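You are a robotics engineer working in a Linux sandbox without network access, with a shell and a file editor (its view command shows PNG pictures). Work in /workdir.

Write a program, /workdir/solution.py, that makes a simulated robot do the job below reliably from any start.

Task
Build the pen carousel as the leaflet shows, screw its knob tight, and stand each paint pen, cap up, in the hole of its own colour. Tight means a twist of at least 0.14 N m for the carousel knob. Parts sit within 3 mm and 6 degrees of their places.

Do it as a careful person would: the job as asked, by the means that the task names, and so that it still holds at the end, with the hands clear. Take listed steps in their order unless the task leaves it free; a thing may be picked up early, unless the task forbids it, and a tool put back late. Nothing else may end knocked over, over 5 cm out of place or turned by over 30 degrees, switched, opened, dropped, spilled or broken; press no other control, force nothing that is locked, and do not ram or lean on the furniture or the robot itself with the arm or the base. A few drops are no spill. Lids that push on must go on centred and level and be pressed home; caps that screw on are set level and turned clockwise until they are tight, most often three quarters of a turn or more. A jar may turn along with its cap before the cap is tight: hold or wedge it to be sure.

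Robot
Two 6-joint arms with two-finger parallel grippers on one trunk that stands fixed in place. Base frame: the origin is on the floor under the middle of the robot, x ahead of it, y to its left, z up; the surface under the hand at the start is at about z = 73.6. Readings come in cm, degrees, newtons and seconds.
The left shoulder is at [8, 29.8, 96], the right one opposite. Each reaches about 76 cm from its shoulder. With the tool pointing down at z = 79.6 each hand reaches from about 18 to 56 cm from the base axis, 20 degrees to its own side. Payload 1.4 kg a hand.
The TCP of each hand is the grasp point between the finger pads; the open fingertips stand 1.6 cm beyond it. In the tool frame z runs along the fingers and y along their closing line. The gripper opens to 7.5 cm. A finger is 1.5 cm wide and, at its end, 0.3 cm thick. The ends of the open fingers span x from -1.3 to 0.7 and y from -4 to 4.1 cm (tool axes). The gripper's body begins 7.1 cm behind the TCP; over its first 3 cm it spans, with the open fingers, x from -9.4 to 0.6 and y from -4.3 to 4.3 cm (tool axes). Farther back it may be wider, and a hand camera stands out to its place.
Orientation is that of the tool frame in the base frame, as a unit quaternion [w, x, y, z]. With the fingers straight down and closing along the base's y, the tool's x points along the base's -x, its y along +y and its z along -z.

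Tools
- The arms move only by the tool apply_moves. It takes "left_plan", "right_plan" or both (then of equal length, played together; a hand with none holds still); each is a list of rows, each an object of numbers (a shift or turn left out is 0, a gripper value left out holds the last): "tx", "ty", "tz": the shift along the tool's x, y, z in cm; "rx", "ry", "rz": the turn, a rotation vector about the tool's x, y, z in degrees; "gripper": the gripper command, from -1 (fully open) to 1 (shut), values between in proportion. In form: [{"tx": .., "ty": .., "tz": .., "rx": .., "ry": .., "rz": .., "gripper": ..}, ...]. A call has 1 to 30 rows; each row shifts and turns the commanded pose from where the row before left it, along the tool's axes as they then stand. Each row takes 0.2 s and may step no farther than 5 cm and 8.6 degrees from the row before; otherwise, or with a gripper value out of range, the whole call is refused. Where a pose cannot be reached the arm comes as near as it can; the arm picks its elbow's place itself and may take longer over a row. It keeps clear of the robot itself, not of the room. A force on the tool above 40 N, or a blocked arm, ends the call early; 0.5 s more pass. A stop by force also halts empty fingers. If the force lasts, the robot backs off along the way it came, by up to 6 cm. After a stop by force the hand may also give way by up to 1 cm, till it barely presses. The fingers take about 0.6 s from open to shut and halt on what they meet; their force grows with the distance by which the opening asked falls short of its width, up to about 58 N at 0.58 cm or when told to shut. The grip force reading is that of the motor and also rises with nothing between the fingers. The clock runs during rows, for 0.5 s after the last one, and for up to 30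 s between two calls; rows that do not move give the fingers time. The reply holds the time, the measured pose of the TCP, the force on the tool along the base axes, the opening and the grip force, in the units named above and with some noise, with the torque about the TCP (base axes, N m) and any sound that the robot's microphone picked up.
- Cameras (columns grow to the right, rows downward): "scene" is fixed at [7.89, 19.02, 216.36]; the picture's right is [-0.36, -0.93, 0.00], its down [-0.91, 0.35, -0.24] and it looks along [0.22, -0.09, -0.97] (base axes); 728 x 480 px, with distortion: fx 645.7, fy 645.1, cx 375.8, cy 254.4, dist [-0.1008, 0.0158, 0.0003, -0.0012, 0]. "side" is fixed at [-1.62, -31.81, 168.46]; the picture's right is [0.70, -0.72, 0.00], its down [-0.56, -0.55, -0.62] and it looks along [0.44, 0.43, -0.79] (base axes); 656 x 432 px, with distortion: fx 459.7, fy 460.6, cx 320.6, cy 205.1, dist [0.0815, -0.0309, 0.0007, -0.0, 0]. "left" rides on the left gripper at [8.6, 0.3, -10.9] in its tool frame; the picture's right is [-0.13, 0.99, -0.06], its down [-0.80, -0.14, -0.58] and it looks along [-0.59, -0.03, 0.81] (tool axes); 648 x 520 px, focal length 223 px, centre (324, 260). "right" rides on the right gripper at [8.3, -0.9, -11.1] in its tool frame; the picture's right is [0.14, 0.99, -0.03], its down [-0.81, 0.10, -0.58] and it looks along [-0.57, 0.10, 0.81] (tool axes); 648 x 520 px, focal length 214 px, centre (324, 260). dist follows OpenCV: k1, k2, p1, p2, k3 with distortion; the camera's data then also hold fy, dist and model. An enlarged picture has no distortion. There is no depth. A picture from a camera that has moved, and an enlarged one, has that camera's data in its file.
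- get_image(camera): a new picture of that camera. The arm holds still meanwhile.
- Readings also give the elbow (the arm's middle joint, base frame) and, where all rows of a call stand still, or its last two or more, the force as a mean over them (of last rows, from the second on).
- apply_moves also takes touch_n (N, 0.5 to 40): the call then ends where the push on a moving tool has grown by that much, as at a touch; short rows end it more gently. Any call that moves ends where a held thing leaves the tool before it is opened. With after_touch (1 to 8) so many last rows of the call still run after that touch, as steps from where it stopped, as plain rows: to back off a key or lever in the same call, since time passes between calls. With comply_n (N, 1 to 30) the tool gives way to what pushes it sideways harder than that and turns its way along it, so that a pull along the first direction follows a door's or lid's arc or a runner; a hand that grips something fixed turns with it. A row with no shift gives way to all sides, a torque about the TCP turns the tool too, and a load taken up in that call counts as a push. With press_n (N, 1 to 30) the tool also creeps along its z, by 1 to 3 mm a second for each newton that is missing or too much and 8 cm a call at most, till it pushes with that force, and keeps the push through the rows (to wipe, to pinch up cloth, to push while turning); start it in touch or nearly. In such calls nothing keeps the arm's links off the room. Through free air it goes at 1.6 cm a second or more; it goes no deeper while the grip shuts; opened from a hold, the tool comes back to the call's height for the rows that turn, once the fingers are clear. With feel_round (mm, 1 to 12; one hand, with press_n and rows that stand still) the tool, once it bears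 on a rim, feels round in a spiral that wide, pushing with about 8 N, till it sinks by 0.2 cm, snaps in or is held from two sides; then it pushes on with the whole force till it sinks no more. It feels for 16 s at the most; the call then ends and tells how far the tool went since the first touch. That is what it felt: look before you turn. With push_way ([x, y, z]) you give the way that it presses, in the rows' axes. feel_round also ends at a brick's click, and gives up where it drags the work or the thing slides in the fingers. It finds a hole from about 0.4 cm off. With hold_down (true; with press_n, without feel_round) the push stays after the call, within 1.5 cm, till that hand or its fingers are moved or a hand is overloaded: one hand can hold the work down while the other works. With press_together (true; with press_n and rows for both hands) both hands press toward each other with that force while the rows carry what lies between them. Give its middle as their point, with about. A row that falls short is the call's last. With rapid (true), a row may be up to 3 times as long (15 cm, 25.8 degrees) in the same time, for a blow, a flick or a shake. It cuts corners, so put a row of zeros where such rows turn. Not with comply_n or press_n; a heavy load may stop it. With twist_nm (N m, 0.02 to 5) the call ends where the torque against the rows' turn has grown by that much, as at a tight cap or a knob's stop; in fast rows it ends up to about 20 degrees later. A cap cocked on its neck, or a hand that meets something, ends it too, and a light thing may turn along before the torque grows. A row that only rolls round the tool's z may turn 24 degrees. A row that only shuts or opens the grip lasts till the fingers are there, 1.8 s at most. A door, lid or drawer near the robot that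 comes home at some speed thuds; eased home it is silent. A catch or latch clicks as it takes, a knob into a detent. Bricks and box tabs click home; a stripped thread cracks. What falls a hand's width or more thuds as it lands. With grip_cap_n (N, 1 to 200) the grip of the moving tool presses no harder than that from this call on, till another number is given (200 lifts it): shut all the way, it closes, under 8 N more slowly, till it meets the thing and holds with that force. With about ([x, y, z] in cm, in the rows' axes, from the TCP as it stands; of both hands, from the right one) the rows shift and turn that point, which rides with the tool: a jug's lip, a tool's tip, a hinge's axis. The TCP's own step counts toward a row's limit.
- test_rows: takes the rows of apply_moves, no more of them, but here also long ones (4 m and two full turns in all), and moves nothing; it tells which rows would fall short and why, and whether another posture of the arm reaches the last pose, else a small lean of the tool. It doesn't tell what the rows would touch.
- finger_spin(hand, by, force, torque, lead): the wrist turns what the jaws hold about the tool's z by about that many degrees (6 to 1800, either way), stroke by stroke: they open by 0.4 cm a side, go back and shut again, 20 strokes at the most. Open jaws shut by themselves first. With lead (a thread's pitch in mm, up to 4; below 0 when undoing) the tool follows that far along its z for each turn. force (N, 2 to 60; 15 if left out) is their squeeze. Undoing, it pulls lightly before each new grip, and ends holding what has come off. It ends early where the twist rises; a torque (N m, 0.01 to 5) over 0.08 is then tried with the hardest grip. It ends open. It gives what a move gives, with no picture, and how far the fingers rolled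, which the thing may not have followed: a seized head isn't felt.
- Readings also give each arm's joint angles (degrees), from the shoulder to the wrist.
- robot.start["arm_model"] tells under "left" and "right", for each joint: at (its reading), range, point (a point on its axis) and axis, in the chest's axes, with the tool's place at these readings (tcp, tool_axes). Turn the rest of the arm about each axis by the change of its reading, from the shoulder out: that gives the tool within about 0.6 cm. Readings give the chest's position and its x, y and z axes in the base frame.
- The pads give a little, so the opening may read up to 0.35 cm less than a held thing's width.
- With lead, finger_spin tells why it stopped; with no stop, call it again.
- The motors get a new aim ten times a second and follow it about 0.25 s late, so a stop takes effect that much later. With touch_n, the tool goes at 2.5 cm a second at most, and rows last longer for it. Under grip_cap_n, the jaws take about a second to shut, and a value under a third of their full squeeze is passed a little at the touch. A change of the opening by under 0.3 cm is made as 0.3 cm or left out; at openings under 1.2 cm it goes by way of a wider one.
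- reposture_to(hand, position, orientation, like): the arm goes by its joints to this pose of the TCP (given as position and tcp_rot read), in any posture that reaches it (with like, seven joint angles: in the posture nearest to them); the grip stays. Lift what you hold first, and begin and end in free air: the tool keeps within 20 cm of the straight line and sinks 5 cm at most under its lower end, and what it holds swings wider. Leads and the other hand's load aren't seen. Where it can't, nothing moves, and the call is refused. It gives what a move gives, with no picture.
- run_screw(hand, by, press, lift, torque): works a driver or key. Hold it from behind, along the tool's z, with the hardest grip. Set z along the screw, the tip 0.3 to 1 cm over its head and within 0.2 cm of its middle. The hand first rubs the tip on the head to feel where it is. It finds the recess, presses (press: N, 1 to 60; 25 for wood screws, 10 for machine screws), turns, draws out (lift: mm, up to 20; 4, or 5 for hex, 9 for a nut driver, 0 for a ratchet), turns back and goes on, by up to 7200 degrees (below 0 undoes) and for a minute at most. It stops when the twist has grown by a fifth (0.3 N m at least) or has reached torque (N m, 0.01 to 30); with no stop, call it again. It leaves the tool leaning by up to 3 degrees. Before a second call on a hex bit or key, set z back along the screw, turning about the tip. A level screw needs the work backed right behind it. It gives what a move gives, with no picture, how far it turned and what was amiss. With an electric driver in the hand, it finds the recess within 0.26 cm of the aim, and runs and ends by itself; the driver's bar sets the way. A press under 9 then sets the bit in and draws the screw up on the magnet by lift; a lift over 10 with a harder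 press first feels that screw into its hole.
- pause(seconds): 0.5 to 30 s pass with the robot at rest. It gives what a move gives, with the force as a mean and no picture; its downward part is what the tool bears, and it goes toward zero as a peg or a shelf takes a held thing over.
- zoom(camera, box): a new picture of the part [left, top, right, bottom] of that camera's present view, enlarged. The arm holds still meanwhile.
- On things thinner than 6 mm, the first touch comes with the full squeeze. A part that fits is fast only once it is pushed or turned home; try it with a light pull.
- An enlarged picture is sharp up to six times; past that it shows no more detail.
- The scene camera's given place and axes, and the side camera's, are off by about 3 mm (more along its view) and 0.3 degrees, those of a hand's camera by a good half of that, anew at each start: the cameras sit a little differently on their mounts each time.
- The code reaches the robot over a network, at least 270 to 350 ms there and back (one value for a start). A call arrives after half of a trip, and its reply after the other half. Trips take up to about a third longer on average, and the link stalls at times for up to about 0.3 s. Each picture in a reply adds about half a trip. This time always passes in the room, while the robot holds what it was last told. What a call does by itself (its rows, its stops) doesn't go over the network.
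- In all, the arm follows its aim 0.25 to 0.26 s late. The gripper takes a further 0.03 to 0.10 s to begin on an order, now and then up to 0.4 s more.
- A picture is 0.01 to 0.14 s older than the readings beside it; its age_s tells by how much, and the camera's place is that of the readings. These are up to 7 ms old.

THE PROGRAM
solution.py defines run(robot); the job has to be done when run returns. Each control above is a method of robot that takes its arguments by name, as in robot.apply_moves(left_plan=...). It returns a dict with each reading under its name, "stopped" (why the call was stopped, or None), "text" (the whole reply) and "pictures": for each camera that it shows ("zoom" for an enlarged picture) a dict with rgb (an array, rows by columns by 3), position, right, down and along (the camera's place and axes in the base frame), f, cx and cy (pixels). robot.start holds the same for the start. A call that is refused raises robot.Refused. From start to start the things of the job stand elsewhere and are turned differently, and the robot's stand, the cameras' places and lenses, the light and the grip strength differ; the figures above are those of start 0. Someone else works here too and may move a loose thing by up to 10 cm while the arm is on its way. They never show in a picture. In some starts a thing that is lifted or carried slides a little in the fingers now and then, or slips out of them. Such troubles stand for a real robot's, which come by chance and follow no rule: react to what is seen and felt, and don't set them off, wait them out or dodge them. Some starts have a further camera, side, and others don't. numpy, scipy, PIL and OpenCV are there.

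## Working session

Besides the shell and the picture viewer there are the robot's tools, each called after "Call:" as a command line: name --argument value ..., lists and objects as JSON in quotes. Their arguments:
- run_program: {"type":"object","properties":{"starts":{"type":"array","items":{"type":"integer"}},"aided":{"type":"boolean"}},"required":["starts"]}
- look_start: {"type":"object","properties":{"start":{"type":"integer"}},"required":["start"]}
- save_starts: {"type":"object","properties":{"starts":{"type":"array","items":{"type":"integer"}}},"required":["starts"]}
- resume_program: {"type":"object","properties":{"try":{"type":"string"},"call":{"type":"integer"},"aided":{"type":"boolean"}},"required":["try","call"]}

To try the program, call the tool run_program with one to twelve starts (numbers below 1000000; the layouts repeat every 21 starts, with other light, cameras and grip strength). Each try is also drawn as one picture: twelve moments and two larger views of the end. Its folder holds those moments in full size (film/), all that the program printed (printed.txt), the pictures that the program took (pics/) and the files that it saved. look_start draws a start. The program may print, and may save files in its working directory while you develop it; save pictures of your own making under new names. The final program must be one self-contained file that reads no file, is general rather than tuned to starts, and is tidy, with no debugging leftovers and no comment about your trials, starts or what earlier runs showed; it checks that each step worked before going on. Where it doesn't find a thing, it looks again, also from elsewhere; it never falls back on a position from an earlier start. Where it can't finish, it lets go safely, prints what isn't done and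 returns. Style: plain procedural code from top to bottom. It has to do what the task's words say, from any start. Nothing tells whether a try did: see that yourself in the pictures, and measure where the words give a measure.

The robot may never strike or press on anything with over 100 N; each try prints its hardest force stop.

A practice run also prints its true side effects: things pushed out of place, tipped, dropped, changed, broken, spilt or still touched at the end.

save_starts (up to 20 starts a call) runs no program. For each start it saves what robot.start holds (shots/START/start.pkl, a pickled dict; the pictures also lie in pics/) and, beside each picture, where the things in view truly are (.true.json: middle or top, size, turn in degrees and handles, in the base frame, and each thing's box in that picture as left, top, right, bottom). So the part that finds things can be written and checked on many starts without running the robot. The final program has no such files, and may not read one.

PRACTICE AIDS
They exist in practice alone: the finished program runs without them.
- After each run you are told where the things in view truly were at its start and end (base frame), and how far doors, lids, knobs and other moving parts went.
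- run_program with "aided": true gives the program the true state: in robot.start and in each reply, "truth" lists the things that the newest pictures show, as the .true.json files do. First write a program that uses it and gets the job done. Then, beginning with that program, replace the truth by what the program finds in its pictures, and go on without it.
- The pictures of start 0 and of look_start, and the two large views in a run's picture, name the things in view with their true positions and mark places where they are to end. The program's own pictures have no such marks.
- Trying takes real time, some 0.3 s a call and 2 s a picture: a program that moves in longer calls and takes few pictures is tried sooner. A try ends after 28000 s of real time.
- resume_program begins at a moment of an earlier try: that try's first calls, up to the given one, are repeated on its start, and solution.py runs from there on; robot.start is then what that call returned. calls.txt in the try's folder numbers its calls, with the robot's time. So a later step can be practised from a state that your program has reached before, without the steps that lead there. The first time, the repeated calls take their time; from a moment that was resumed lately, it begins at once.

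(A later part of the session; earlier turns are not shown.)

Call:
run_program --starts '[115,123,93,87,99,90,101,103,89,92,98]' --aided true

```text
start 115: the program ran to its end; ended at 1322 s after 697 calls; force stops 0; side effects: none; picture: runs/028_start115/film.png
truly, at the start (base frame, cm): thrust bearing middle [36.2, 18.3, 75.8], turned 111.0 degrees; pen tray middle [46.5, -4.6, 76.3], turned -1.0 degrees; short spacer middle [29.6, -10.5, 76.0], turned 106.0 degrees; colour wheel middle [53.1, 27.3, 76.6], turned 133.0 degrees; long spacer middle [37.2, 24.7, 76.5], turned 29.0 degrees; nib dish middle [27.0, 6.6, 76.0], turned -124.0 degrees; brass collar middle [34.0, 8.1, 75.8], turned -23.0 degrees; red paint pen middle [43.0, -18.0, 82.1], turned -161.0 degrees; orange paint pen middle [48.2, -22.2, 82.1], turned 74.0 degrees; yellow paint pen middle [52.4, -17.0, 82.1], turned -79.0 degrees; green paint pen middle [47.6, 47.1, 82.1], turned -93.0 degrees; teal paint pen middle [53.6, 44.0, 82.1], turned -62.0 degrees; blue paint pen middle [56.6, 50.0, 82.1], turned 43.0 degrees; purple paint pen middle [43.5, -22.7, 82.1], turned 130.0 degrees; pink paint pen middle [58.1, 45.5, 82.1], turned 156.0 degrees; brown paint pen middle [52.1, 48.5, 82.1], turned -143.0 degrees
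truly, at the end (base frame, cm): thrust bearing middle [46.2, 12.7, 77.3], turned 105.0 degrees; pen tray middle [46.2, 12.8, 78.8], turned 12.0 degrees; short spacer middle [46.2, 12.8, 80.6], turned 141.0 degrees; colour wheel middle [46.2, 12.8, 82.6], turned 112.0 degrees; long spacer middle [46.2, 12.8, 85.2], turned 12.0 degrees; nib dish middle [46.2, 12.8, 87.1], turned -143.0 degrees; brass collar middle [46.2, 12.8, 88.4], turned -8.0 degrees; red paint pen middle [41.1, 10.8, 84.7], turned -133.0 degrees; orange paint pen middle [40.8, 13.6, 84.7], turned 118.0 degrees; yellow paint pen middle [41.9, 16.2, 84.7], turned -54.0 degrees; green paint pen middle [44.1, 17.9, 84.7], turned -101.0 degrees; teal paint pen middle [46.9, 18.2, 84.7], turned -88.0 degrees; blue paint pen middle [49.5, 17.1, 84.7], turned 6.0 degrees; purple paint pen middle [51.2, 14.9, 84.7], turned 157.0 degrees; pink paint pen middle [51.6, 12.1, 84.7], turned 140.0 degrees; brown paint pen middle [50.5, 9.5, 84.7], turned 179.0 degrees
The carousel is built, its knob is tight and the pens stand in their holes.

start 123: the program ran to its end; ended at 1439 s after 719 calls; force stops 0; side effects: none; picture: runs/028_start123/film.png
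truly, at the start (base frame, cm): thrust bearing middle [37.2, -4.5, 75.6], turned -36.0 degrees; pen tray middle [52.0, -21.5, 76.1], turned 37.0 degrees; short spacer middle [39.5, -9.7, 75.8], turned 117.0 degrees; colour wheel middle [52.0, 10.2, 76.4], turned -80.0 degrees; long spacer middle [41.0, 2.3, 76.3], turned 84.0 degrees; nib dish middle [29.9, 1.8, 75.3], turned 51.0 degrees; brass collar middle [38.4, -40.2, 75.6], turned -12.0 degrees; red paint pen middle [50.5, -38.9, 82.0], turned -16.0 degrees; orange paint pen middle [56.2, 29.9, 82.0], turned 119.0 degrees; yellow paint pen middle [57.5, 25.2, 82.0], turned 118.0 degrees; green paint pen middle [47.1, -35.5, 82.0], turned -134.0 degrees; teal paint pen middle [48.2, 22.7, 82.0], turned -132.0 degrees; blue paint pen middle [52.8, 23.9, 82.0], turned -20.0 degrees; purple paint pen middle [47.1, -42.3, 82.0], turned -156.0 degrees; pink paint pen middle [43.7, -38.9, 82.0], turned 56.0 degrees; brown paint pen middle [50.5, -45.7, 82.0], turned 174.0 degrees
truly, at the end (base frame, cm): thrust bearing middle [49.6, -7.1, 77.1], turned -31.0 degrees; pen tray middle [49.6, -7.1, 78.6], turned 54.0 degrees; short spacer middle [49.5, -7.0, 80.5], turned 121.0 degrees; colour wheel middle [49.5, -7.1, 82.6], turned -94.0 degrees; long spacer middle [49.5, -7.1, 85.2], turned 70.0 degrees; nib dish middle [49.5, -7.1, 87.2], turned 65.0 degrees; brass collar middle [49.5, -7.1, 88.4], turned 8.0 degrees; red paint pen middle [55.1, -7.5, 84.7], turned 26.0 degrees; orange paint pen middle [54.1, -10.2, 84.7], turned 127.0 degrees; yellow paint pen middle [51.9, -12.1, 84.7], turned 106.0 degrees; green paint pen middle [49.1, -12.6, 84.7], turned -103.0 degrees; teal paint pen middle [46.4,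 -11.7, 84.7], turned -168.0 degrees; blue paint pen middle [44.5, -9.5, 84.7], turned -62.0 degrees; purple paint pen middle [43.9, -6.7, 84.7], turned -127.0 degrees; pink paint pen middle [44.9, -3.9, 84.7], turned 116.0 degrees; brown paint pen middle [47.0, -2.1, 84.7], turned -129.0 degrees
The carousel is built, its knob is tight and the pens stand in their holes.

start 93: the program ran to its end; ended at 1468 s after 738 calls; force stops 0; side effects: none; picture: runs/028_start93/film.png
truly, at the start (base frame, cm): thrust bearing middle [36.1, 9.3, 75.9], turned 52.0 degrees; pen tray middle [53.8, 18.0, 76.5], turned 14.0 degrees; short spacer middle [36.5, -2.4, 76.2], turned 153.0 degrees; colour wheel middle [55.7, -14.7, 76.8], turned -180.0 degrees; long spacer middle [32.3, -25.5, 76.7], turned -15.0 degrees; nib dish middle [27.5, 3.0, 75.6], turned -147.0 degrees; brass collar middle [38.2, 13.8, 75.9], turned 87.0 degrees; red paint pen middle [45.6, -29.7, 82.9], turned 70.0 degrees; orange paint pen middle [50.6, 39.7, 82.9], turned 5.0 degrees; yellow paint pen middle [55.7, 38.7, 82.9], turned 143.0 degrees; green paint pen middle [49.5, 34.6, 82.9], turned 76.0 degrees; teal paint pen middle [59.8, 32.5, 82.9], turned -177.0 degrees; blue paint pen middle [46.6, -24.6, 82.9], turned 156.0 degrees; purple paint pen middle [51.7, -25.6, 82.9], turned 49.0 degrees; pink paint pen middle [54.7, 33.5, 82.9], turned 58.0 degrees; brown paint pen middle [40.5, -28.7, 82.9], turned 175.0 degrees
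truly, at the end (base frame, cm): thrust bearing middle [48.4, 4.0, 77.6], turned 63.0 degrees; pen tray middle [48.4, 3.9, 79.2], turned -8.0 degrees; short spacer middle [48.5, 3.9, 81.2], turned 169.0 degrees; colour wheel middle [48.4, 3.9, 83.5], turned -151.0 degrees; long spacer middle [48.4, 3.9, 86.3], turned 15.0 degrees; nib dish middle [48.4, 3.9, 88.5], turned -105.0 degrees; brass collar middle [48.4, 3.9, 89.9], turned 66.0 degrees; red paint pen middle [51.3, -1.4, 85.8], turned 102.0 degrees; orange paint pen middle [48.3, -2.1, 85.8], turned -24.0 degrees; yellow paint pen middle [45.3, -1.3, 85.8], turned 94.0 degrees; green paint pen middle [43.1, 1.0, 85.8], turned 29.0 degrees; teal paint pen middle [42.3, 4.0, 85.8], turned 145.0 degrees; blue paint pen middle [43.3, 7.0, 85.8], turned -177.0 degrees; purple paint pen middle [45.5, 9.1, 85.8], turned 88.0 degrees; pink paint pen middle [48.6, 9.9, 85.8], turned 39.0 degrees; brown paint pen middle [51.6, 9.1, 85.8], turned -135.0 degrees
The carousel is built, its knob is tight and the pens stand in their holes.

start 87: the program ran to its end; ended at 822 s after 421 calls; force stops 0; side effects: none; picture: runs/028_start87/film.png
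truly, at the start (base frame, cm): thrust bearing middle [32.3, 21.9, 75.0], turned -163.0 degrees; pen tray middle [53.3, 5.3, 75.6], turned 58.0 degrees; short spacer middle [53.1, -21.4, 75.3], turned -128.0 degrees; colour wheel middle [46.6, 36.6, 75.9], turned 121.0 degrees; long spacer middle [32.5, 25.9, 75.8], turned -110.0 degrees; nib dish middle [23.9, 26.7, 75.0], turned -125.0 degrees; brass collar middle [33.1, 16.3, 75.0], turned 15.0 degrees; red paint pen middle [40.7, 56.3, 82.1], turned 11.0 degrees; orange paint pen middle [48.4, -10.3, 82.1], turned 112.0 degrees; yellow paint pen middle [59.0, -11.0, 82.1], turned 97.0 degrees; green paint pen middle [58.6, -16.3, 82.1], turned -42.0 degrees; teal paint pen middle [45.5, 50.5, 82.1], turned 7.0 degrees; blue paint pen middle [51.3, 55.3, 82.1], turned -114.0 degrees; purple paint pen middle [48.0, -15.6, 82.1], turned 71.0 degrees; pink paint pen middle [46.0, 55.8, 82.1], turned -126.0 degrees; brown paint pen middle [53.3, -16.0, 82.1], turned 167.0 degrees
truly, at the end (base frame, cm): thrust bearing middle [46.0, 19.8, 76.7], turned -174.0 degrees; pen tray middle [46.0, 19.8, 78.4], turned 67.0 degrees; short spacer middle [53.5, -22.6, 74.1], turned -65.0 degrees; colour wheel middle [46.6, 36.6, 75.9], turned 121.0 degrees; long spacer middle [32.5, 25.9, 75.8], turned -110.0 degrees; nib dish middle [23.9, 26.6, 75.0], turned -125.0 degrees; brass collar middle [33.1, 16.3, 75.0], turned 15.0 degrees; red paint pen middle [40.7, 56.3, 82.1], turned 11.0 degrees; orange paint pen middle [48.4, -10.3, 82.1], turned 112.0 degrees; yellow paint pen middle [59.0, -11.0, 82.1], turned 97.0 degrees; green paint pen middle [58.6, -16.3, 82.1], turned -42.0 degrees; teal paint pen middle [45.5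, 50.5, 82.1], turned 7.0 degrees; blue paint pen middle [51.3, 55.3, 82.1], turned -114.0 degrees; purple paint pen middle [48.0, -15.6, 82.1], turned 71.0 degrees; pink paint pen middle [46.0, 55.8, 82.1], turned -126.0 degrees; brown paint pen middle [53.3, -16.0, 82.1], turned 167.0 degrees
Not done: the short spacer and all that follows it are not in place

start 99: the program ran to its end; ended at 1467 s after 731 calls; force stops 0; side effects: none; picture: runs/028_start99/film.png
truly, at the start (base frame, cm): thrust bearing middle [40.5, 7.0, 75.2], turned 27.0 degrees; pen tray middle [55.7, 24.5, 75.8], turned 80.0 degrees; short spacer middle [40.8, 15.2, 75.5], turned -114.0 degrees; colour wheel middle [46.5, -8.8, 76.1], turned -47.0 degrees; long spacer middle [31.7, -26.0, 76.0], turned 167.0 degrees; nib dish middle [32.6, 16.8, 75.5], turned 6.0 degrees; brass collar middle [36.9, 4.9, 75.2], turned -165.0 degrees; red paint pen middle [63.9, 33.5, 82.0], turned 81.0 degrees; orange paint pen middle [66.2, 38.0, 82.0], turned -151.0 degrees; yellow paint pen middle [57.2, 42.7, 82.0], turned 174.0 degrees; green paint pen middle [54.9, 38.2, 82.0], turned -129.0 degrees; teal paint pen middle [53.6, -24.2, 82.0], turned 114.0 degrees; blue paint pen middle [42.6, -26.8, 82.0], turned 170.0 degrees; purple paint pen middle [59.4, 35.8, 82.0], turned -14.0 degrees; pink paint pen middle [47.6, -28.0, 82.0], turned -167.0 degrees; brown paint pen middle [43.8, -21.9, 82.0], turned 148.0 degrees
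truly, at the end (base frame, cm): thrust bearing middle [49.7, 6.6, 76.8], turned 36.0 degrees; pen tray middle [49.7, 6.6, 78.4], turned 50.0 degrees; short spacer middle [49.7, 6.6, 80.4], turned -136.0 degrees; colour wheel middle [49.6, 6.6, 82.6], turned -32.0 degrees; nib dish middle [49.7, 6.6, 87.5], turned -13.0 degrees; brass collar middle [49.7, 6.6, 88.8], turned -174.0 degrees; red paint pen middle [52.7, 11.6, 84.8], turned 56.0 degrees; orange paint pen middle [54.8, 9.4, 84.8], turned 156.0 degrees; yellow paint pen middle [55.5, 6.4, 84.8], turned 122.0 degrees; green paint pen middle [54.6, 3.5, 84.8], turned -153.0 degrees; teal paint pen middle [52.4, 1.4, 84.8], turned 136.0 degrees; blue paint pen middle [49.4, 0.7, 84.8], turned -166.0 degrees; purple paint pen middle [46.5, 1.6, 84.8], turned -46.0 degrees; pink paint pen middle [44.4, 3.8, 84.8], turned -126.0 degrees; brown paint pen middle [43.7, 6.8, 84.8], turned 161.0 degrees; black paint pen middle [44.6, 9.7, 84.8], turned -73.0 degrees
The carousel is built, its knob is tight and the pens stand in their holes.

start 90: the program ran to its end; ended at 1422 s after 730 calls; force stops 0; side effects: none; picture: runs/028_start90/film.png
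truly, at the start (base frame, cm): thrust bearing middle [37.3, 0.7, 75.0], turned -141.0 degrees; pen tray middle [48.0, 18.6, 75.6], turned 169.0 degrees; short spacer middle [67.8, -22.8, 74.3], turned 91.0 degrees; colour wheel middle [53.4, -15.5, 75.9], turned 103.0 degrees; long spacer middle [38.0, 10.1, 75.8], turned 148.0 degrees; nib dish middle [29.5, 6.2, 75.3], turned 136.0 degrees; brass collar middle [36.5, -6.7, 75.0], turned -101.0 degrees; red paint pen middle [59.6, -32.3, 81.3], turned 62.0 degrees; orange paint pen middle [44.2, 38.2, 81.3], turned -58.0 degrees; yellow paint pen middle [41.6, 32.1, 81.3], turned -132.0 degrees; green paint pen middle [46.0, 33.9, 81.3], turned -153.0 degrees; teal paint pen middle [50.2, -27.7, 81.3], turned -52.0 degrees; blue paint pen middle [54.9, -27.7, 81.3], turned 8.0 degrees; purple paint pen middle [50.3, -32.3, 81.3], turned -92.0 degrees; pink paint pen middle [39.9, 36.4, 81.3], turned 36.0 degrees; brown paint pen middle [54.9, -32.3, 81.3], turned -179.0 degrees
truly, at the end (base frame, cm): thrust bearing middle [48.2, 1.7, 76.5], turned -137.0 degrees; pen tray middle [48.3, 1.7, 78.0], turned 151.0 degrees; short spacer middle [48.2, 1.7, 79.8], turned -75.0 degrees; colour wheel middle [48.2, 1.7, 81.9], turned 126.0 degrees; long spacer middle [48.2, 1.6, 84.4], turned 148.0 degrees; nib dish middle [48.2, 1.7, 86.3], turned 151.0 degrees; brass collar middle [48.2, 1.7, 87.5], turned -105.0 degrees; red paint pen middle [43.8, -1.5, 83.9], turned 97.0 degrees; orange paint pen middle [42.8, 1.1, 83.9], turned -113.0 degrees; yellow paint pen middle [43.2, 3.8, 83.9], turned -159.0 degrees; green paint pen middle [45.0, 6.1, 83.9], turned 160.0 degrees; teal paint pen middle [47.6, 7.0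, 83.9], turned -16.0 degrees; blue paint pen middle [50.4, 6.6, 83.9], turned 85.0 degrees; purple paint pen middle [52.6, 4.8, 83.9], turned -35.0 degrees; pink paint pen middle [53.5, 2.3, 83.9], turned -19.0 degrees; brown paint pen middle [53.1, -0.6, 83.9], turned -133.0 degrees
The carousel is built, its knob is tight and the pens stand in their holes.

start 101: the program ran to its end; ended at 1455 s after 730 calls; force stops 0; side effects: none; picture: runs/028_start101/film.png
truly, at the start (base frame, cm): thrust bearing middle [35.1, 4.7, 74.9], turned 62.0 degrees; pen tray middle [53.0, 16.5, 75.5], turned 47.0 degrees; short spacer middle [43.1, -40.0, 74.1], turned -71.0 degrees; colour wheel middle [52.7, -15.4, 75.8], turned -132.0 degrees; long spacer middle [41.8, 11.7, 75.7], turned 121.0 degrees; nib dish middle [31.3, -11.2, 75.2], turned 151.0 degrees; brass collar middle [34.4, -4.3, 74.9], turned 150.0 degrees; red paint pen middle [52.9, 34.3, 81.3], turned -52.0 degrees; orange paint pen middle [48.9, -35.6, 81.3], turned -179.0 degrees; yellow paint pen middle [53.6, -35.9, 81.3], turned -79.0 degrees; green paint pen middle [49.2, -30.9, 81.3], turned 49.0 degrees; teal paint pen middle [43.5, 34.4, 81.3], turned -73.0 degrees; blue paint pen middle [48.1, 29.6, 81.3], turned 115.0 degrees; purple paint pen middle [48.2, 34.3, 81.3], turned -153.0 degrees; pink paint pen middle [53.9, -31.2, 81.3], turned -172.0 degrees; brown paint pen middle [54.2, -26.4, 81.3], turned 126.0 degrees
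truly, at the end (base frame, cm): thrust bearing middle [47.5, 1.0, 76.4], turned 41.0 degrees; pen tray middle [47.6, 1.1, 78.0], turned 27.0 degrees; short spacer middle [47.6, 1.1, 79.8], turned 34.0 degrees; colour wheel middle [47.6, 1.0, 81.8], turned -128.0 degrees; long spacer middle [47.5, 1.0, 84.4], turned 120.0 degrees; nib dish middle [47.5, 1.1, 86.3], turned 172.0 degrees; brass collar middle [47.5, 1.0, 87.6], turned 131.0 degrees; red paint pen middle [51.9, -2.3, 83.9], turned -88.0 degrees; orange paint pen middle [49.6, -4.0, 83.9], turned -147.0 degrees; yellow paint pen middle [46.8, -4.4, 83.9], turned -41.0 degrees; green paint pen middle [44.2, -3.3, 83.9], turned 60.0 degrees; teal paint pen middle [42.5, -1.0, 83.9], turned -115.0 degrees; blue paint pen middle [42.1, 1.8, 83.9], turned 59.0 degrees; purple paint pen middle [43.2, 4.5, 83.9], turned 171.0 degrees; pink paint pen middle [45.6, 6.1, 83.9], turned -126.0 degrees; brown paint pen middle [48.3, 6.4, 83.9], turned 152.0 degrees
The carousel is built, its knob is tight and the pens stand in their holes.

start 103: the program ran to its end; ended at 1421 s after 697 calls; force stops 0; side effects: none; picture: runs/028_start103/film.png
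truly, at the start (base frame, cm): thrust bearing middle [33.9, 16.3, 76.5], turned 8.0 degrees; pen tray middle [49.3, 29.4, 77.1], turned -1.0 degrees; short spacer middle [30.6, 10.0, 76.8], turned 101.0 degrees; colour wheel middle [49.2, -3.5, 77.3], turned 13.0 degrees; long spacer middle [36.0, 24.1, 77.2], turned -49.0 degrees; nib dish middle [29.0, 18.7, 76.8], turned 17.0 degrees; brass collar middle [36.2, 9.5, 76.5], turned 163.0 degrees; red paint pen middle [51.4, -16.6, 83.0], turned 18.0 degrees; orange paint pen middle [54.3, -20.5, 83.0], turned 136.0 degrees; yellow paint pen middle [47.1, 46.9, 83.0], turned -1.0 degrees; green paint pen middle [52.0, 42.0, 83.0], turned -116.0 degrees; teal paint pen middle [42.2, 42.1, 83.0], turned 177.0 degrees; blue paint pen middle [42.2, 47.0, 83.0], turned -144.0 degrees; purple paint pen middle [47.1, 42.0, 83.0], turned 104.0 degrees; pink paint pen middle [52.0, 46.9, 83.0], turned 162.0 degrees; brown paint pen middle [43.5, -22.4, 83.0], turned -20.0 degrees
truly, at the end (base frame, cm): thrust bearing middle [46.2, 12.4, 78.0], turned 143.0 degrees; pen tray middle [46.3, 12.3, 79.6], turned -22.0 degrees; short spacer middle [46.2, 12.3, 81.5], turned 116.0 degrees; colour wheel middle [46.2, 12.4, 83.6], turned 27.0 degrees; long spacer middle [46.3, 12.4, 86.2], turned -56.0 degrees; nib dish middle [46.3, 12.4, 88.3], turned 4.0 degrees; brass collar middle [46.2, 12.4, 89.6], turned 161.0 degrees; red paint pen middle [43.6, 17.4, 85.8], turned 46.0 degrees; orange paint pen middle [46.5, 18.0, 85.8], turned -166.0 degrees; yellow paint pen middle [49.3, 17.1, 85.8], turned -34.0 degrees; green paint pen middle [51.2, 14.9, 85.8], turned -157.0 degrees; teal paint pen middle [51.9, 12.1, 85.8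], turned 165.0 degrees; blue paint pen middle [51.0, 9.3, 85.8], turned 174.0 degrees; purple paint pen middle [48.8, 7.3, 85.8], turned 52.0 degrees; pink paint pen middle [45.9, 6.8, 85.8], turned 121.0 degrees; brown paint pen middle [43.1, 7.7, 85.8], turned 1.0 degrees
The carousel is built, its knob is tight and the pens stand in their holes.

start 89: the program ran to its end; ended at 1508 s after 742 calls; force stops 0; side effects: none; picture: runs/028_start89/film.png
truly, at the start (base frame, cm): thrust bearing middle [39.1, -1.8, 75.5], turned 123.0 degrees; pen tray middle [60.5, 9.6, 76.1], turned -93.0 degrees; short spacer middle [36.0, -43.0, 74.6], turned -31.0 degrees; colour wheel middle [49.7, -21.8, 76.4], turned 37.0 degrees; long spacer middle [41.3, 10.5, 76.3], turned -119.0 degrees; nib dish middle [39.8, 21.5, 75.8], turned 13.0 degrees; brass collar middle [37.0, -5.3, 75.5], turned 155.0 degrees; red paint pen middle [42.3, -34.3, 82.3], turned 57.0 degrees; orange paint pen middle [47.0, -39.6, 82.3], turned 10.0 degrees; yellow paint pen middle [65.9, 31.3, 82.3], turned -118.0 degrees; green paint pen middle [60.3, 26.8, 82.3], turned 115.0 degrees; teal paint pen middle [55.9, 32.4, 82.3], turned 126.0 degrees; blue paint pen middle [55.3, 27.4, 82.3], turned -77.0 degrees; purple paint pen middle [52.0, -39.9, 82.3], turned 37.0 degrees; pink paint pen middle [42.0, -39.3, 82.3], turned -37.0 degrees; brown paint pen middle [47.3, -34.6, 82.3], turned 121.0 degrees
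truly, at the end (base frame, cm): thrust bearing middle [50.2, -3.0, 77.1], turned 129.0 degrees; pen tray middle [50.2, -3.1, 78.7], turned -108.0 degrees; short spacer middle [50.2, -3.1, 80.7], turned 67.0 degrees; colour wheel middle [50.2, -3.1, 82.9], turned 54.0 degrees; long spacer middle [50.2, -3.0, 85.6], turned -116.0 degrees; nib dish middle [50.2, -3.1, 87.7], turned -8.0 degrees; brass collar middle [50.2, -3.0, 89.0], turned 172.0 degrees; red paint pen middle [45.5, 0.4, 85.1], turned 91.0 degrees; orange paint pen middle [47.8, 2.2, 85.1], turned 68.0 degrees; yellow paint pen middle [50.8, 2.8, 85.1], turned -139.0 degrees; green paint pen middle [53.6, 1.7, 85.1], turned 86.0 degrees; teal paint pen middle [55.5, -0.7, 85.1], turned 96.0 degrees; blue paint pen middle [56.0, -3.7, 85.1], turned -88.0 degrees; purple paint pen middle [54.9, -6.6, 85.1], turned 86.0 degrees; pink paint pen middle [52.5, -8.5, 85.1], turned 1.0 degrees; brown paint pen middle [49.6, -8.9, 85.1], turned 149.0 degrees
The carousel is built, its knob is tight and the pens stand in their holes.

start 92: the program ran to its end; ended at 1393 s after 708 calls; force stops 0; side effects: none; picture: runs/028_start92/film.png
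truly, at the start (base frame, cm): thrust bearing middle [33.1, 7.3, 75.1], turned -1.0 degrees; pen tray middle [49.5, -14.1, 75.6], turned 180.0 degrees; short spacer middle [39.2, -11.0, 75.4], turned 127.0 degrees; colour wheel middle [51.8, 20.3, 75.9], turned 180.0 degrees; long spacer middle [40.5, 12.4, 75.8], turned 117.0 degrees; nib dish middle [27.6, -10.9, 75.4], turned 61.0 degrees; brass collar middle [31.8, -5.3, 75.1], turned 24.0 degrees; red paint pen middle [44.4, -33.3, 81.5], turned 75.0 degrees; orange paint pen middle [47.3, 35.4, 81.5], turned -125.0 degrees; yellow paint pen middle [51.9, 36.9, 81.5], turned -98.0 degrees; green paint pen middle [53.3, 32.3, 81.5], turned -12.0 degrees; teal paint pen middle [48.8, 30.9, 81.5], turned -100.0 degrees; blue paint pen middle [42.8, -28.8, 81.5], turned -38.0 degrees; purple paint pen middle [48.8, -31.7, 81.5], turned -95.0 degrees; pink paint pen middle [47.2, -27.2, 81.5], turned 84.0 degrees; brown paint pen middle [44.3, 29.4, 81.5], turned -64.0 degrees
truly, at the end (base frame, cm): thrust bearing middle [46.2, 1.1, 76.6], turned 6.0 degrees; pen tray middle [46.2, 1.1, 78.1], turned -165.0 degrees; short spacer middle [46.2, 1.1, 79.9], turned 114.0 degrees; colour wheel middle [46.1, 1.1, 82.0], turned 155.0 degrees; long spacer middle [46.2, 1.1, 84.6], turned 111.0 degrees; nib dish middle [46.1, 1.1, 86.6], turned 84.0 degrees; brass collar middle [46.1, 1.1, 87.8], turned 47.0 degrees; red paint pen middle [43.8, -3.9, 84.1], turned 113.0 degrees; orange paint pen middle [41.6, -2.1, 84.1], turned -175.0 degrees; yellow paint pen middle [40.6, 0.6, 84.1], turned -148.0 degrees; green paint pen middle [41.1, 3.5, 84.1], turned -45.0 degrees; teal paint pen middle [43.0, 5.7, 84.1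], turned -150.0 degrees; blue paint pen middle [45.7, 6.6, 84.1], turned -3.0 degrees; purple paint pen middle [48.5, 6.1, 84.1], turned -70.0 degrees; pink paint pen middle [50.7, 4.2, 84.1], turned 118.0 degrees; brown paint pen middle [51.6, 1.5, 84.1], turned -105.0 degrees
The carousel is built, its knob is tight and the pens stand in their holes.

start 98: the program ran to its end; ended at 1535 s after 739 calls; force stops 0; side effects: none; picture: runs/028_start98/film.png
truly, at the start (base frame, cm): thrust bearing middle [37.8, 7.1, 75.6], turned -33.0 degrees; pen tray middle [53.1, 17.8, 76.2], turned -26.0 degrees; short spacer middle [33.6, -28.8, 75.9], turned 62.0 degrees; colour wheel middle [51.2, -16.5, 76.5], turned 76.0 degrees; long spacer middle [39.3, 14.3, 76.4], turned 29.0 degrees; nib dish middle [35.0, 27.5, 75.9], turned -81.0 degrees; brass collar middle [37.4, -2.1, 75.6], turned -102.0 degrees; red paint pen middle [42.7, -29.9, 82.4], turned -35.0 degrees; orange paint pen middle [43.4, -34.9, 82.4], turned -150.0 degrees; yellow paint pen middle [47.8, -29.2, 82.4], turned 165.0 degrees; green paint pen middle [56.8, 30.1, 82.4], turned -98.0 degrees; teal paint pen middle [53.5, -33.6, 82.4], turned 144.0 degrees; blue paint pen middle [62.5, 34.5, 82.4], turned -111.0 degrees; purple paint pen middle [51.7, 30.8, 82.4], turned 164.0 degrees; pink paint pen middle [52.8, -28.5, 82.4], turned -175.0 degrees; brown paint pen middle [52.3, 35.8, 82.4], turned -18.0 degrees
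truly, at the end (base frame, cm): thrust bearing middle [48.6, 1.5, 77.2], turned -29.0 degrees; pen tray middle [48.7, 1.5, 78.9], turned -56.0 degrees; short spacer middle [48.6, 1.5, 80.8], turned 98.0 degrees; colour wheel middle [48.6, 1.5, 83.0], turned 95.0 degrees; long spacer middle [48.7, 1.5, 85.8], turned 19.0 degrees; nib dish middle [48.6, 1.5, 87.9], turned -107.0 degrees; brass collar middle [48.7, 1.5, 89.2], turned -97.0 degrees; red paint pen middle [42.7, 1.0, 85.3], turned 13.0 degrees; orange paint pen middle [43.2, 4.0, 85.3], turned -76.0 degrees; yellow paint pen middle [45.2, 6.3, 85.3], turned -148.0 degrees; green paint pen middle [48.0, 7.4, 85.3], turned -156.0 degrees; teal paint pen middle [51.1, 6.9, 85.3], turned 171.0 degrees; blue paint pen middle [53.4, 4.9, 85.3], turned -149.0 degrees; purple paint pen middle [54.4, 2.0, 85.3], turned 128.0 degrees; pink paint pen middle [54.0, -1.0, 85.3], turned -128.0 degrees; brown paint pen middle [52.0, -3.3, 85.3], turned -55.0 degrees
The carousel is built, its knob is tight and the pens stand in their holes.
```

```bash
cd /workdir; ls; ls runs 2>/dev/null | tail -15; cat tools/ev.sh; cat tools/lg.sh; wc -l src/*.py
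```

```text
__pycache__
dev
pics
runs
shots
solution.py
src
src_024
src_pre
start0
tools
v
S29
S30
S31
S32
S33
S34
S35
S36
S37
S38
S39
S40
partref.pkl
penref.pkl
penref2.pkl
#!/bin/bash
# notable events of runs
for r in "$@"; do echo "== $r"; /workdir/tools/lg.sh $r 150 | sed 's/; the commanded pose.*//' | awk '/BRING/{b=$4" "$5} /CRASH|Error|FAILED|MISSED|DROP|STUCK|UNSEEN|NO |SEARCH|twist|tight|BLOCKED|left the tool|END|survey False|blocked|tries [2-9]/{print b": "$0}'; done
#!/bin/bash
# log of a run, tidy
grep -v "!! None" /workdir/runs/$1/log.txt | sed 's/{"\(left\|right\) joints.*//; s/the force on the tool changed.*/FORCE/' | cut -c1-${2:-190}
   23 src/00_head.py
  156 src/10_geom.py
  133 src/20_motion.py
   59 src/25_gripper.py
  127 src/30_pictures.py
  165 src/40_calib.py
  161 src/50_shapes.py
   61 src/55_parts.py
  368 src/60_find.py
  210 src/70_plan.py
  164 src/75_survey.py
  236 src/80_handle.py
   87 src/85_knob.py
   44 src/88_run.py
 1994 total
```

```bash
cd /workdir; tools/ev.sh 028_start{87,115,123,93,99,90,101,103,89,92,98} 2>&1 | cut -c1-220 | head -120
```

```text
== 028_start87
short spacer: [148 v53]   NO PICK gap 1.32
short spacer: [160 v63]  SEARCH short spacer False False
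short spacer: [232 v105]  SEARCH short spacer True (array([ 53.46, -22.19,  72.91]), array([0., 0., 1.]), 'truth d[-0.24  0.31 -0.33] tilt 0')
short spacer: [245 v107]   BLOCKED [-0.34  0.32  3.53]
short spacer: [245 v107]   NO PICK gap 2.97
short spacer: [319 v149]  SEARCH short spacer True (array([ 53.32, -22.24,  72.84]), array([-0.  ,  0.01,  1.  ]), 'truth d[-0.28  0.27 -0.41] tilt 0')
short spacer: [332 v151]   BLOCKED [-0.19  0.17  3.57]
short spacer: [332 v151]   NO PICK gap 2.89
short spacer: [406 v193]  SEARCH short spacer True (array([ 53.31, -22.23,  72.88]), array([-0.  ,  0.01,  1.  ]), 'truth d[-0.29  0.27 -0.37] tilt 0')
short spacer: [419 v195]   BLOCKED [-0.12  0.17  3.63]
short spacer: [419 v195]   NO PICK gap 2.89
short spacer: [419 v195] FAILED short spacer tries 8 cpu 119.37 wall 1272.57 MB 266
short spacer: [419 v195] END the short spacer and all that follows it are not in place
== 028_start115
knob home_sites: [345 v81]   final twist 0.24 20
knob home_sites: [348 v82] tightened True 92
white pen: [695 v155] END []
== 028_start123
knob home_sites: [363 v81]   final twist 0.23 20
knob home_sites: [366 v82] tightened True 101
white pen: [717 v155] END []
== 028_start93
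knob home_sites: [354 v81]   final twist 0.24 20
knob home_sites: [357 v82] tightened True 99
blue pen: [523 v119]   MISSED 5 [ 0.2  -0.14  0.29]
blue pen: [536 v121]   MISSED 5 [ 0.23 -0.1   0.25]
white pen: [724 v160]   UNSEEN colour wheel l [0.14] moved [0.63 0.07 0.71] [-0.01 -0.02 -3.09] truth d[ 0.66 -0.03  0.65] tilt 0
white pen: [736 v161] END []
== 028_start99
knob home_sites: [345 v81]   final twist 0.26 20
knob home_sites: [348 v82] tightened True 86
white pen: [718 v161]   UNSEEN colour wheel r [0.24] moved [0.08 0.72 0.3 ] [ 0.01 -0.01 -8.47] truth d[-0.08  0.59  0.56] tilt 0
white pen: [729 v162] done white pen tries 2 cpu 108.73 wall 2676.63 MB 259
white pen: [729 v162] END []
== 028_start90
knob home_sites: [368 v81]   final twist 0.23 20
knob home_sites: [371 v82] tightened True 106
white pen: [728 v155] END []
== 028_start101
thrust bearing: [84 v43]   !! stopped in row 5 (right hand): the held thing left the tool
thrust bearing: [84 v43]   NO PICK gap 0.0
thrust bearing: [96 v53]  SEARCH thrust bearing False (array([35.05,  4.35, 74.3 ]), array([ 0.01, -0.  ,  1.  ]), 'truth d[ 0.05 -0.26 -0.12] tilt 0')
thrust bearing: [120 v58] done thrust bearing tries 3 cpu 65.84 wall 523.49 MB 265
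knob home_sites: [370 v93]   final twist 0.23 20
knob home_sites: [373 v94] tightened True 88
white pen: [728 v168] END []
== 028_start103
knob home_sites: [350 v81]   final twist 0.24 20
knob home_sites: [353 v82] tightened True 98
white pen: [695 v155] END []
== 028_start89
knob home_sites: [377 v81]   final twist 0.23 20
knob home_sites: [380 v82] tightened True 108
blue pen: [547 v119]   UNSEEN colour wheel l [0.] moved [-0.06 -0.1  -0.24] [0.01 0.   2.09] truth d[-0.41  0.11 -0.  ] tilt 0
white pen: [740 v156] END []
== 028_start92
knob home_sites: [347 v81]   final twist 0.23 20
knob home_sites: [350 v82] tightened True 90
grey pen: [660 v149]   MISSED 4 [0.35 0.05 0.49]
white pen: [706 v158] END []
== 028_start98
knob home_sites: [372 v81]   final twist 0.25 20
knob home_sites: [375 v82] tightened True 112
white pen: [737 v157] END []
```

```bash
cd /workdir; tools/lg.sh 028_start87 220 | head -90
```

```text
[75 v41] bundle miss 0.3 1143
[75 v41] survey True (array([45.66, 19.92, 74.29,  0.18,  0.43,  9.3 ]), np.float64(1.067), array([14. , 41.7, 19.8, 41.7]), [])
[75 v41] BRING thrust bearing home_sites
[75 v41]  plan ('right', 50, 0.6, 1.5, 'base', array([45.67, 19.92, 76.  ]))
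[81 v43]   sighted thrust bearing r [0.68 0.75] moved [ 0.1  -0.02 -0.07] [-0.43  0.49 -0.  ] truth d[-0.17  0.1  -0.23] tilt 0
[88 v44]   grip [0.73 0.7  0.72 0.72] [13.4 13.7 12.9 13.7] moved [-0.08  0.07 -0.06] [-1.44  0.12 -1.18] gap 3.02 truth d[ 0.02  0.21 -0.26] tilt 1
[90 v45]   grip [0.72 0.73 0.74 0.72] [26.9 25.9 26.8 28.1] moved [-0.02 -0.04  0.  ] [0.84 0.11 0.71] gap 3.02 truth d[ 0.11  0.07 -0.34] tilt 1
[94 v45]   !! stopped in row 5 (right hand): FORCE
[99 v45]   lowered 7 [ 0.25  0.01 -0.17]
[102 v46]   sighted thrust bearing r [0.82] moved [ 0.15 -0.02 -0.14] [ 0.01 -0.26  0.  ] truth d[-0.18  0.1  -0.3 ] tilt 0
[102 v46] done thrust bearing tries 1 cpu 68.46 wall 530.6 MB 266
[102 v46] BRING pen tray home_sites
[102 v46]  plan ('left', 50, 0.1, 1.8, 'base', array([45.68, 19.91, 77.07]))
[110 v48]   sighted pen tray l [0.73 0.66] moved [ 0.16 -0.05 -0.12] [-0.21 -0.16 -0.  ] truth d[-0.15  0.17 -0.39] tilt 0
[118 v49]   grip [0.65 0.66 0.69 0.64] [35.1 35.8 36.6 34.7] moved [-0.08  0.05 -0.1 ] [0.   0.19 0.12] gap 2.92 truth d[-0.09  0.09 -0.32] tilt 2
[120 v50]   grip [0.69 0.65 0.69 0.68] [68.  66.1 71.4 68.8] moved [ 0.02 -0.01  0.01] [-0.2   0.32 -0.1 ] gap 2.92 truth d[-0.06  0.15 -0.27] tilt 2
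[126 v50]   !! stopped in row 5 (left hand): FORCE
[131 v50]   lowered 7 [ 0.18 -0.08 -0.04]
[134 v51]   sighted pen tray l [0.78] moved [ 0.14 -0.09 -0.16] [-0.09 -0.11 -0.  ] truth d[-0.17  0.02 -0.32] tilt 0
[134 v51] done pen tray tries 1 cpu 71.5 wall 671.33 MB 266
[134 v51] BRING short spacer home_sites
[134 v51]  plan ('right', 50, 3.0, 0.6, 'base', array([45.7 , 19.91, 79.41]))
[141 v53]   sighted short spacer r [0.71 0.79] moved [-0.04 -0.08  0.08] [-0.49  0.87 -0.  ] truth d[-0.33  0.24 -0.36] tilt 0
[148 v53]   NO PICK gap 1.32
[160 v63]  SEARCH short spacer False False
[232 v105]  SEARCH short spacer True (array([ 53.46, -22.19,  72.91]), array([0., 0., 1.]), 'truth d[-0.24  0.31 -0.33] tilt 0')
[232 v105]  plan ('right', 45, 12.2, 0.1, 'base', array([45.7 , 19.91, 79.41]))
[237 v107]   sighted short spacer r [0.74 0.77] moved [ 0.01 -0.13  0.03] [-1.16  0.83 -0.01] truth d[-0.23  0.19 -0.3 ] tilt 0
[245 v107]   BLOCKED [-0.34  0.32  3.53]
[245 v107]   NO PICK gap 2.97
[319 v149]  SEARCH short spacer True (array([ 53.32, -22.24,  72.84]), array([-0.  ,  0.01,  1.  ]), 'truth d[-0.28  0.27 -0.41] tilt 0')
[319 v149]  plan ('right', 45, 13.2, 0.1, 'base', array([45.7 , 19.91, 79.41]))
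[324 v151]   sighted short spacer r [0.75 0.78] moved [-0.   -0.15  0.13] [-0.62  1.07  0.01] truth d[-0.28  0.13 -0.28] tilt 0
[332 v151]   BLOCKED [-0.19  0.17  3.57]
[332 v151]   NO PICK gap 2.89
[406 v193]  SEARCH short spacer True (array([ 53.31, -22.23,  72.88]), array([-0.  ,  0.01,  1.  ]), 'truth d[-0.29  0.27 -0.37] tilt 0')
[406 v193]  plan ('right', 45, 12.8, 0.1, 'base', array([45.7 , 19.91, 79.41]))
[411 v195]   sighted short spacer r [0.71 0.76] moved [ 0.01 -0.11  0.07] [0.68 0.41 0.  ] truth d[-0.29  0.16 -0.3 ] tilt 0
[419 v195]   BLOCKED [-0.12  0.17  3.63]
[419 v195]   NO PICK gap 2.89
[419 v195] FAILED short spacer tries 8 cpu 119.37 wall 1272.57 MB 266
[419 v195] END the short spacer and all that follows it are not in place
```

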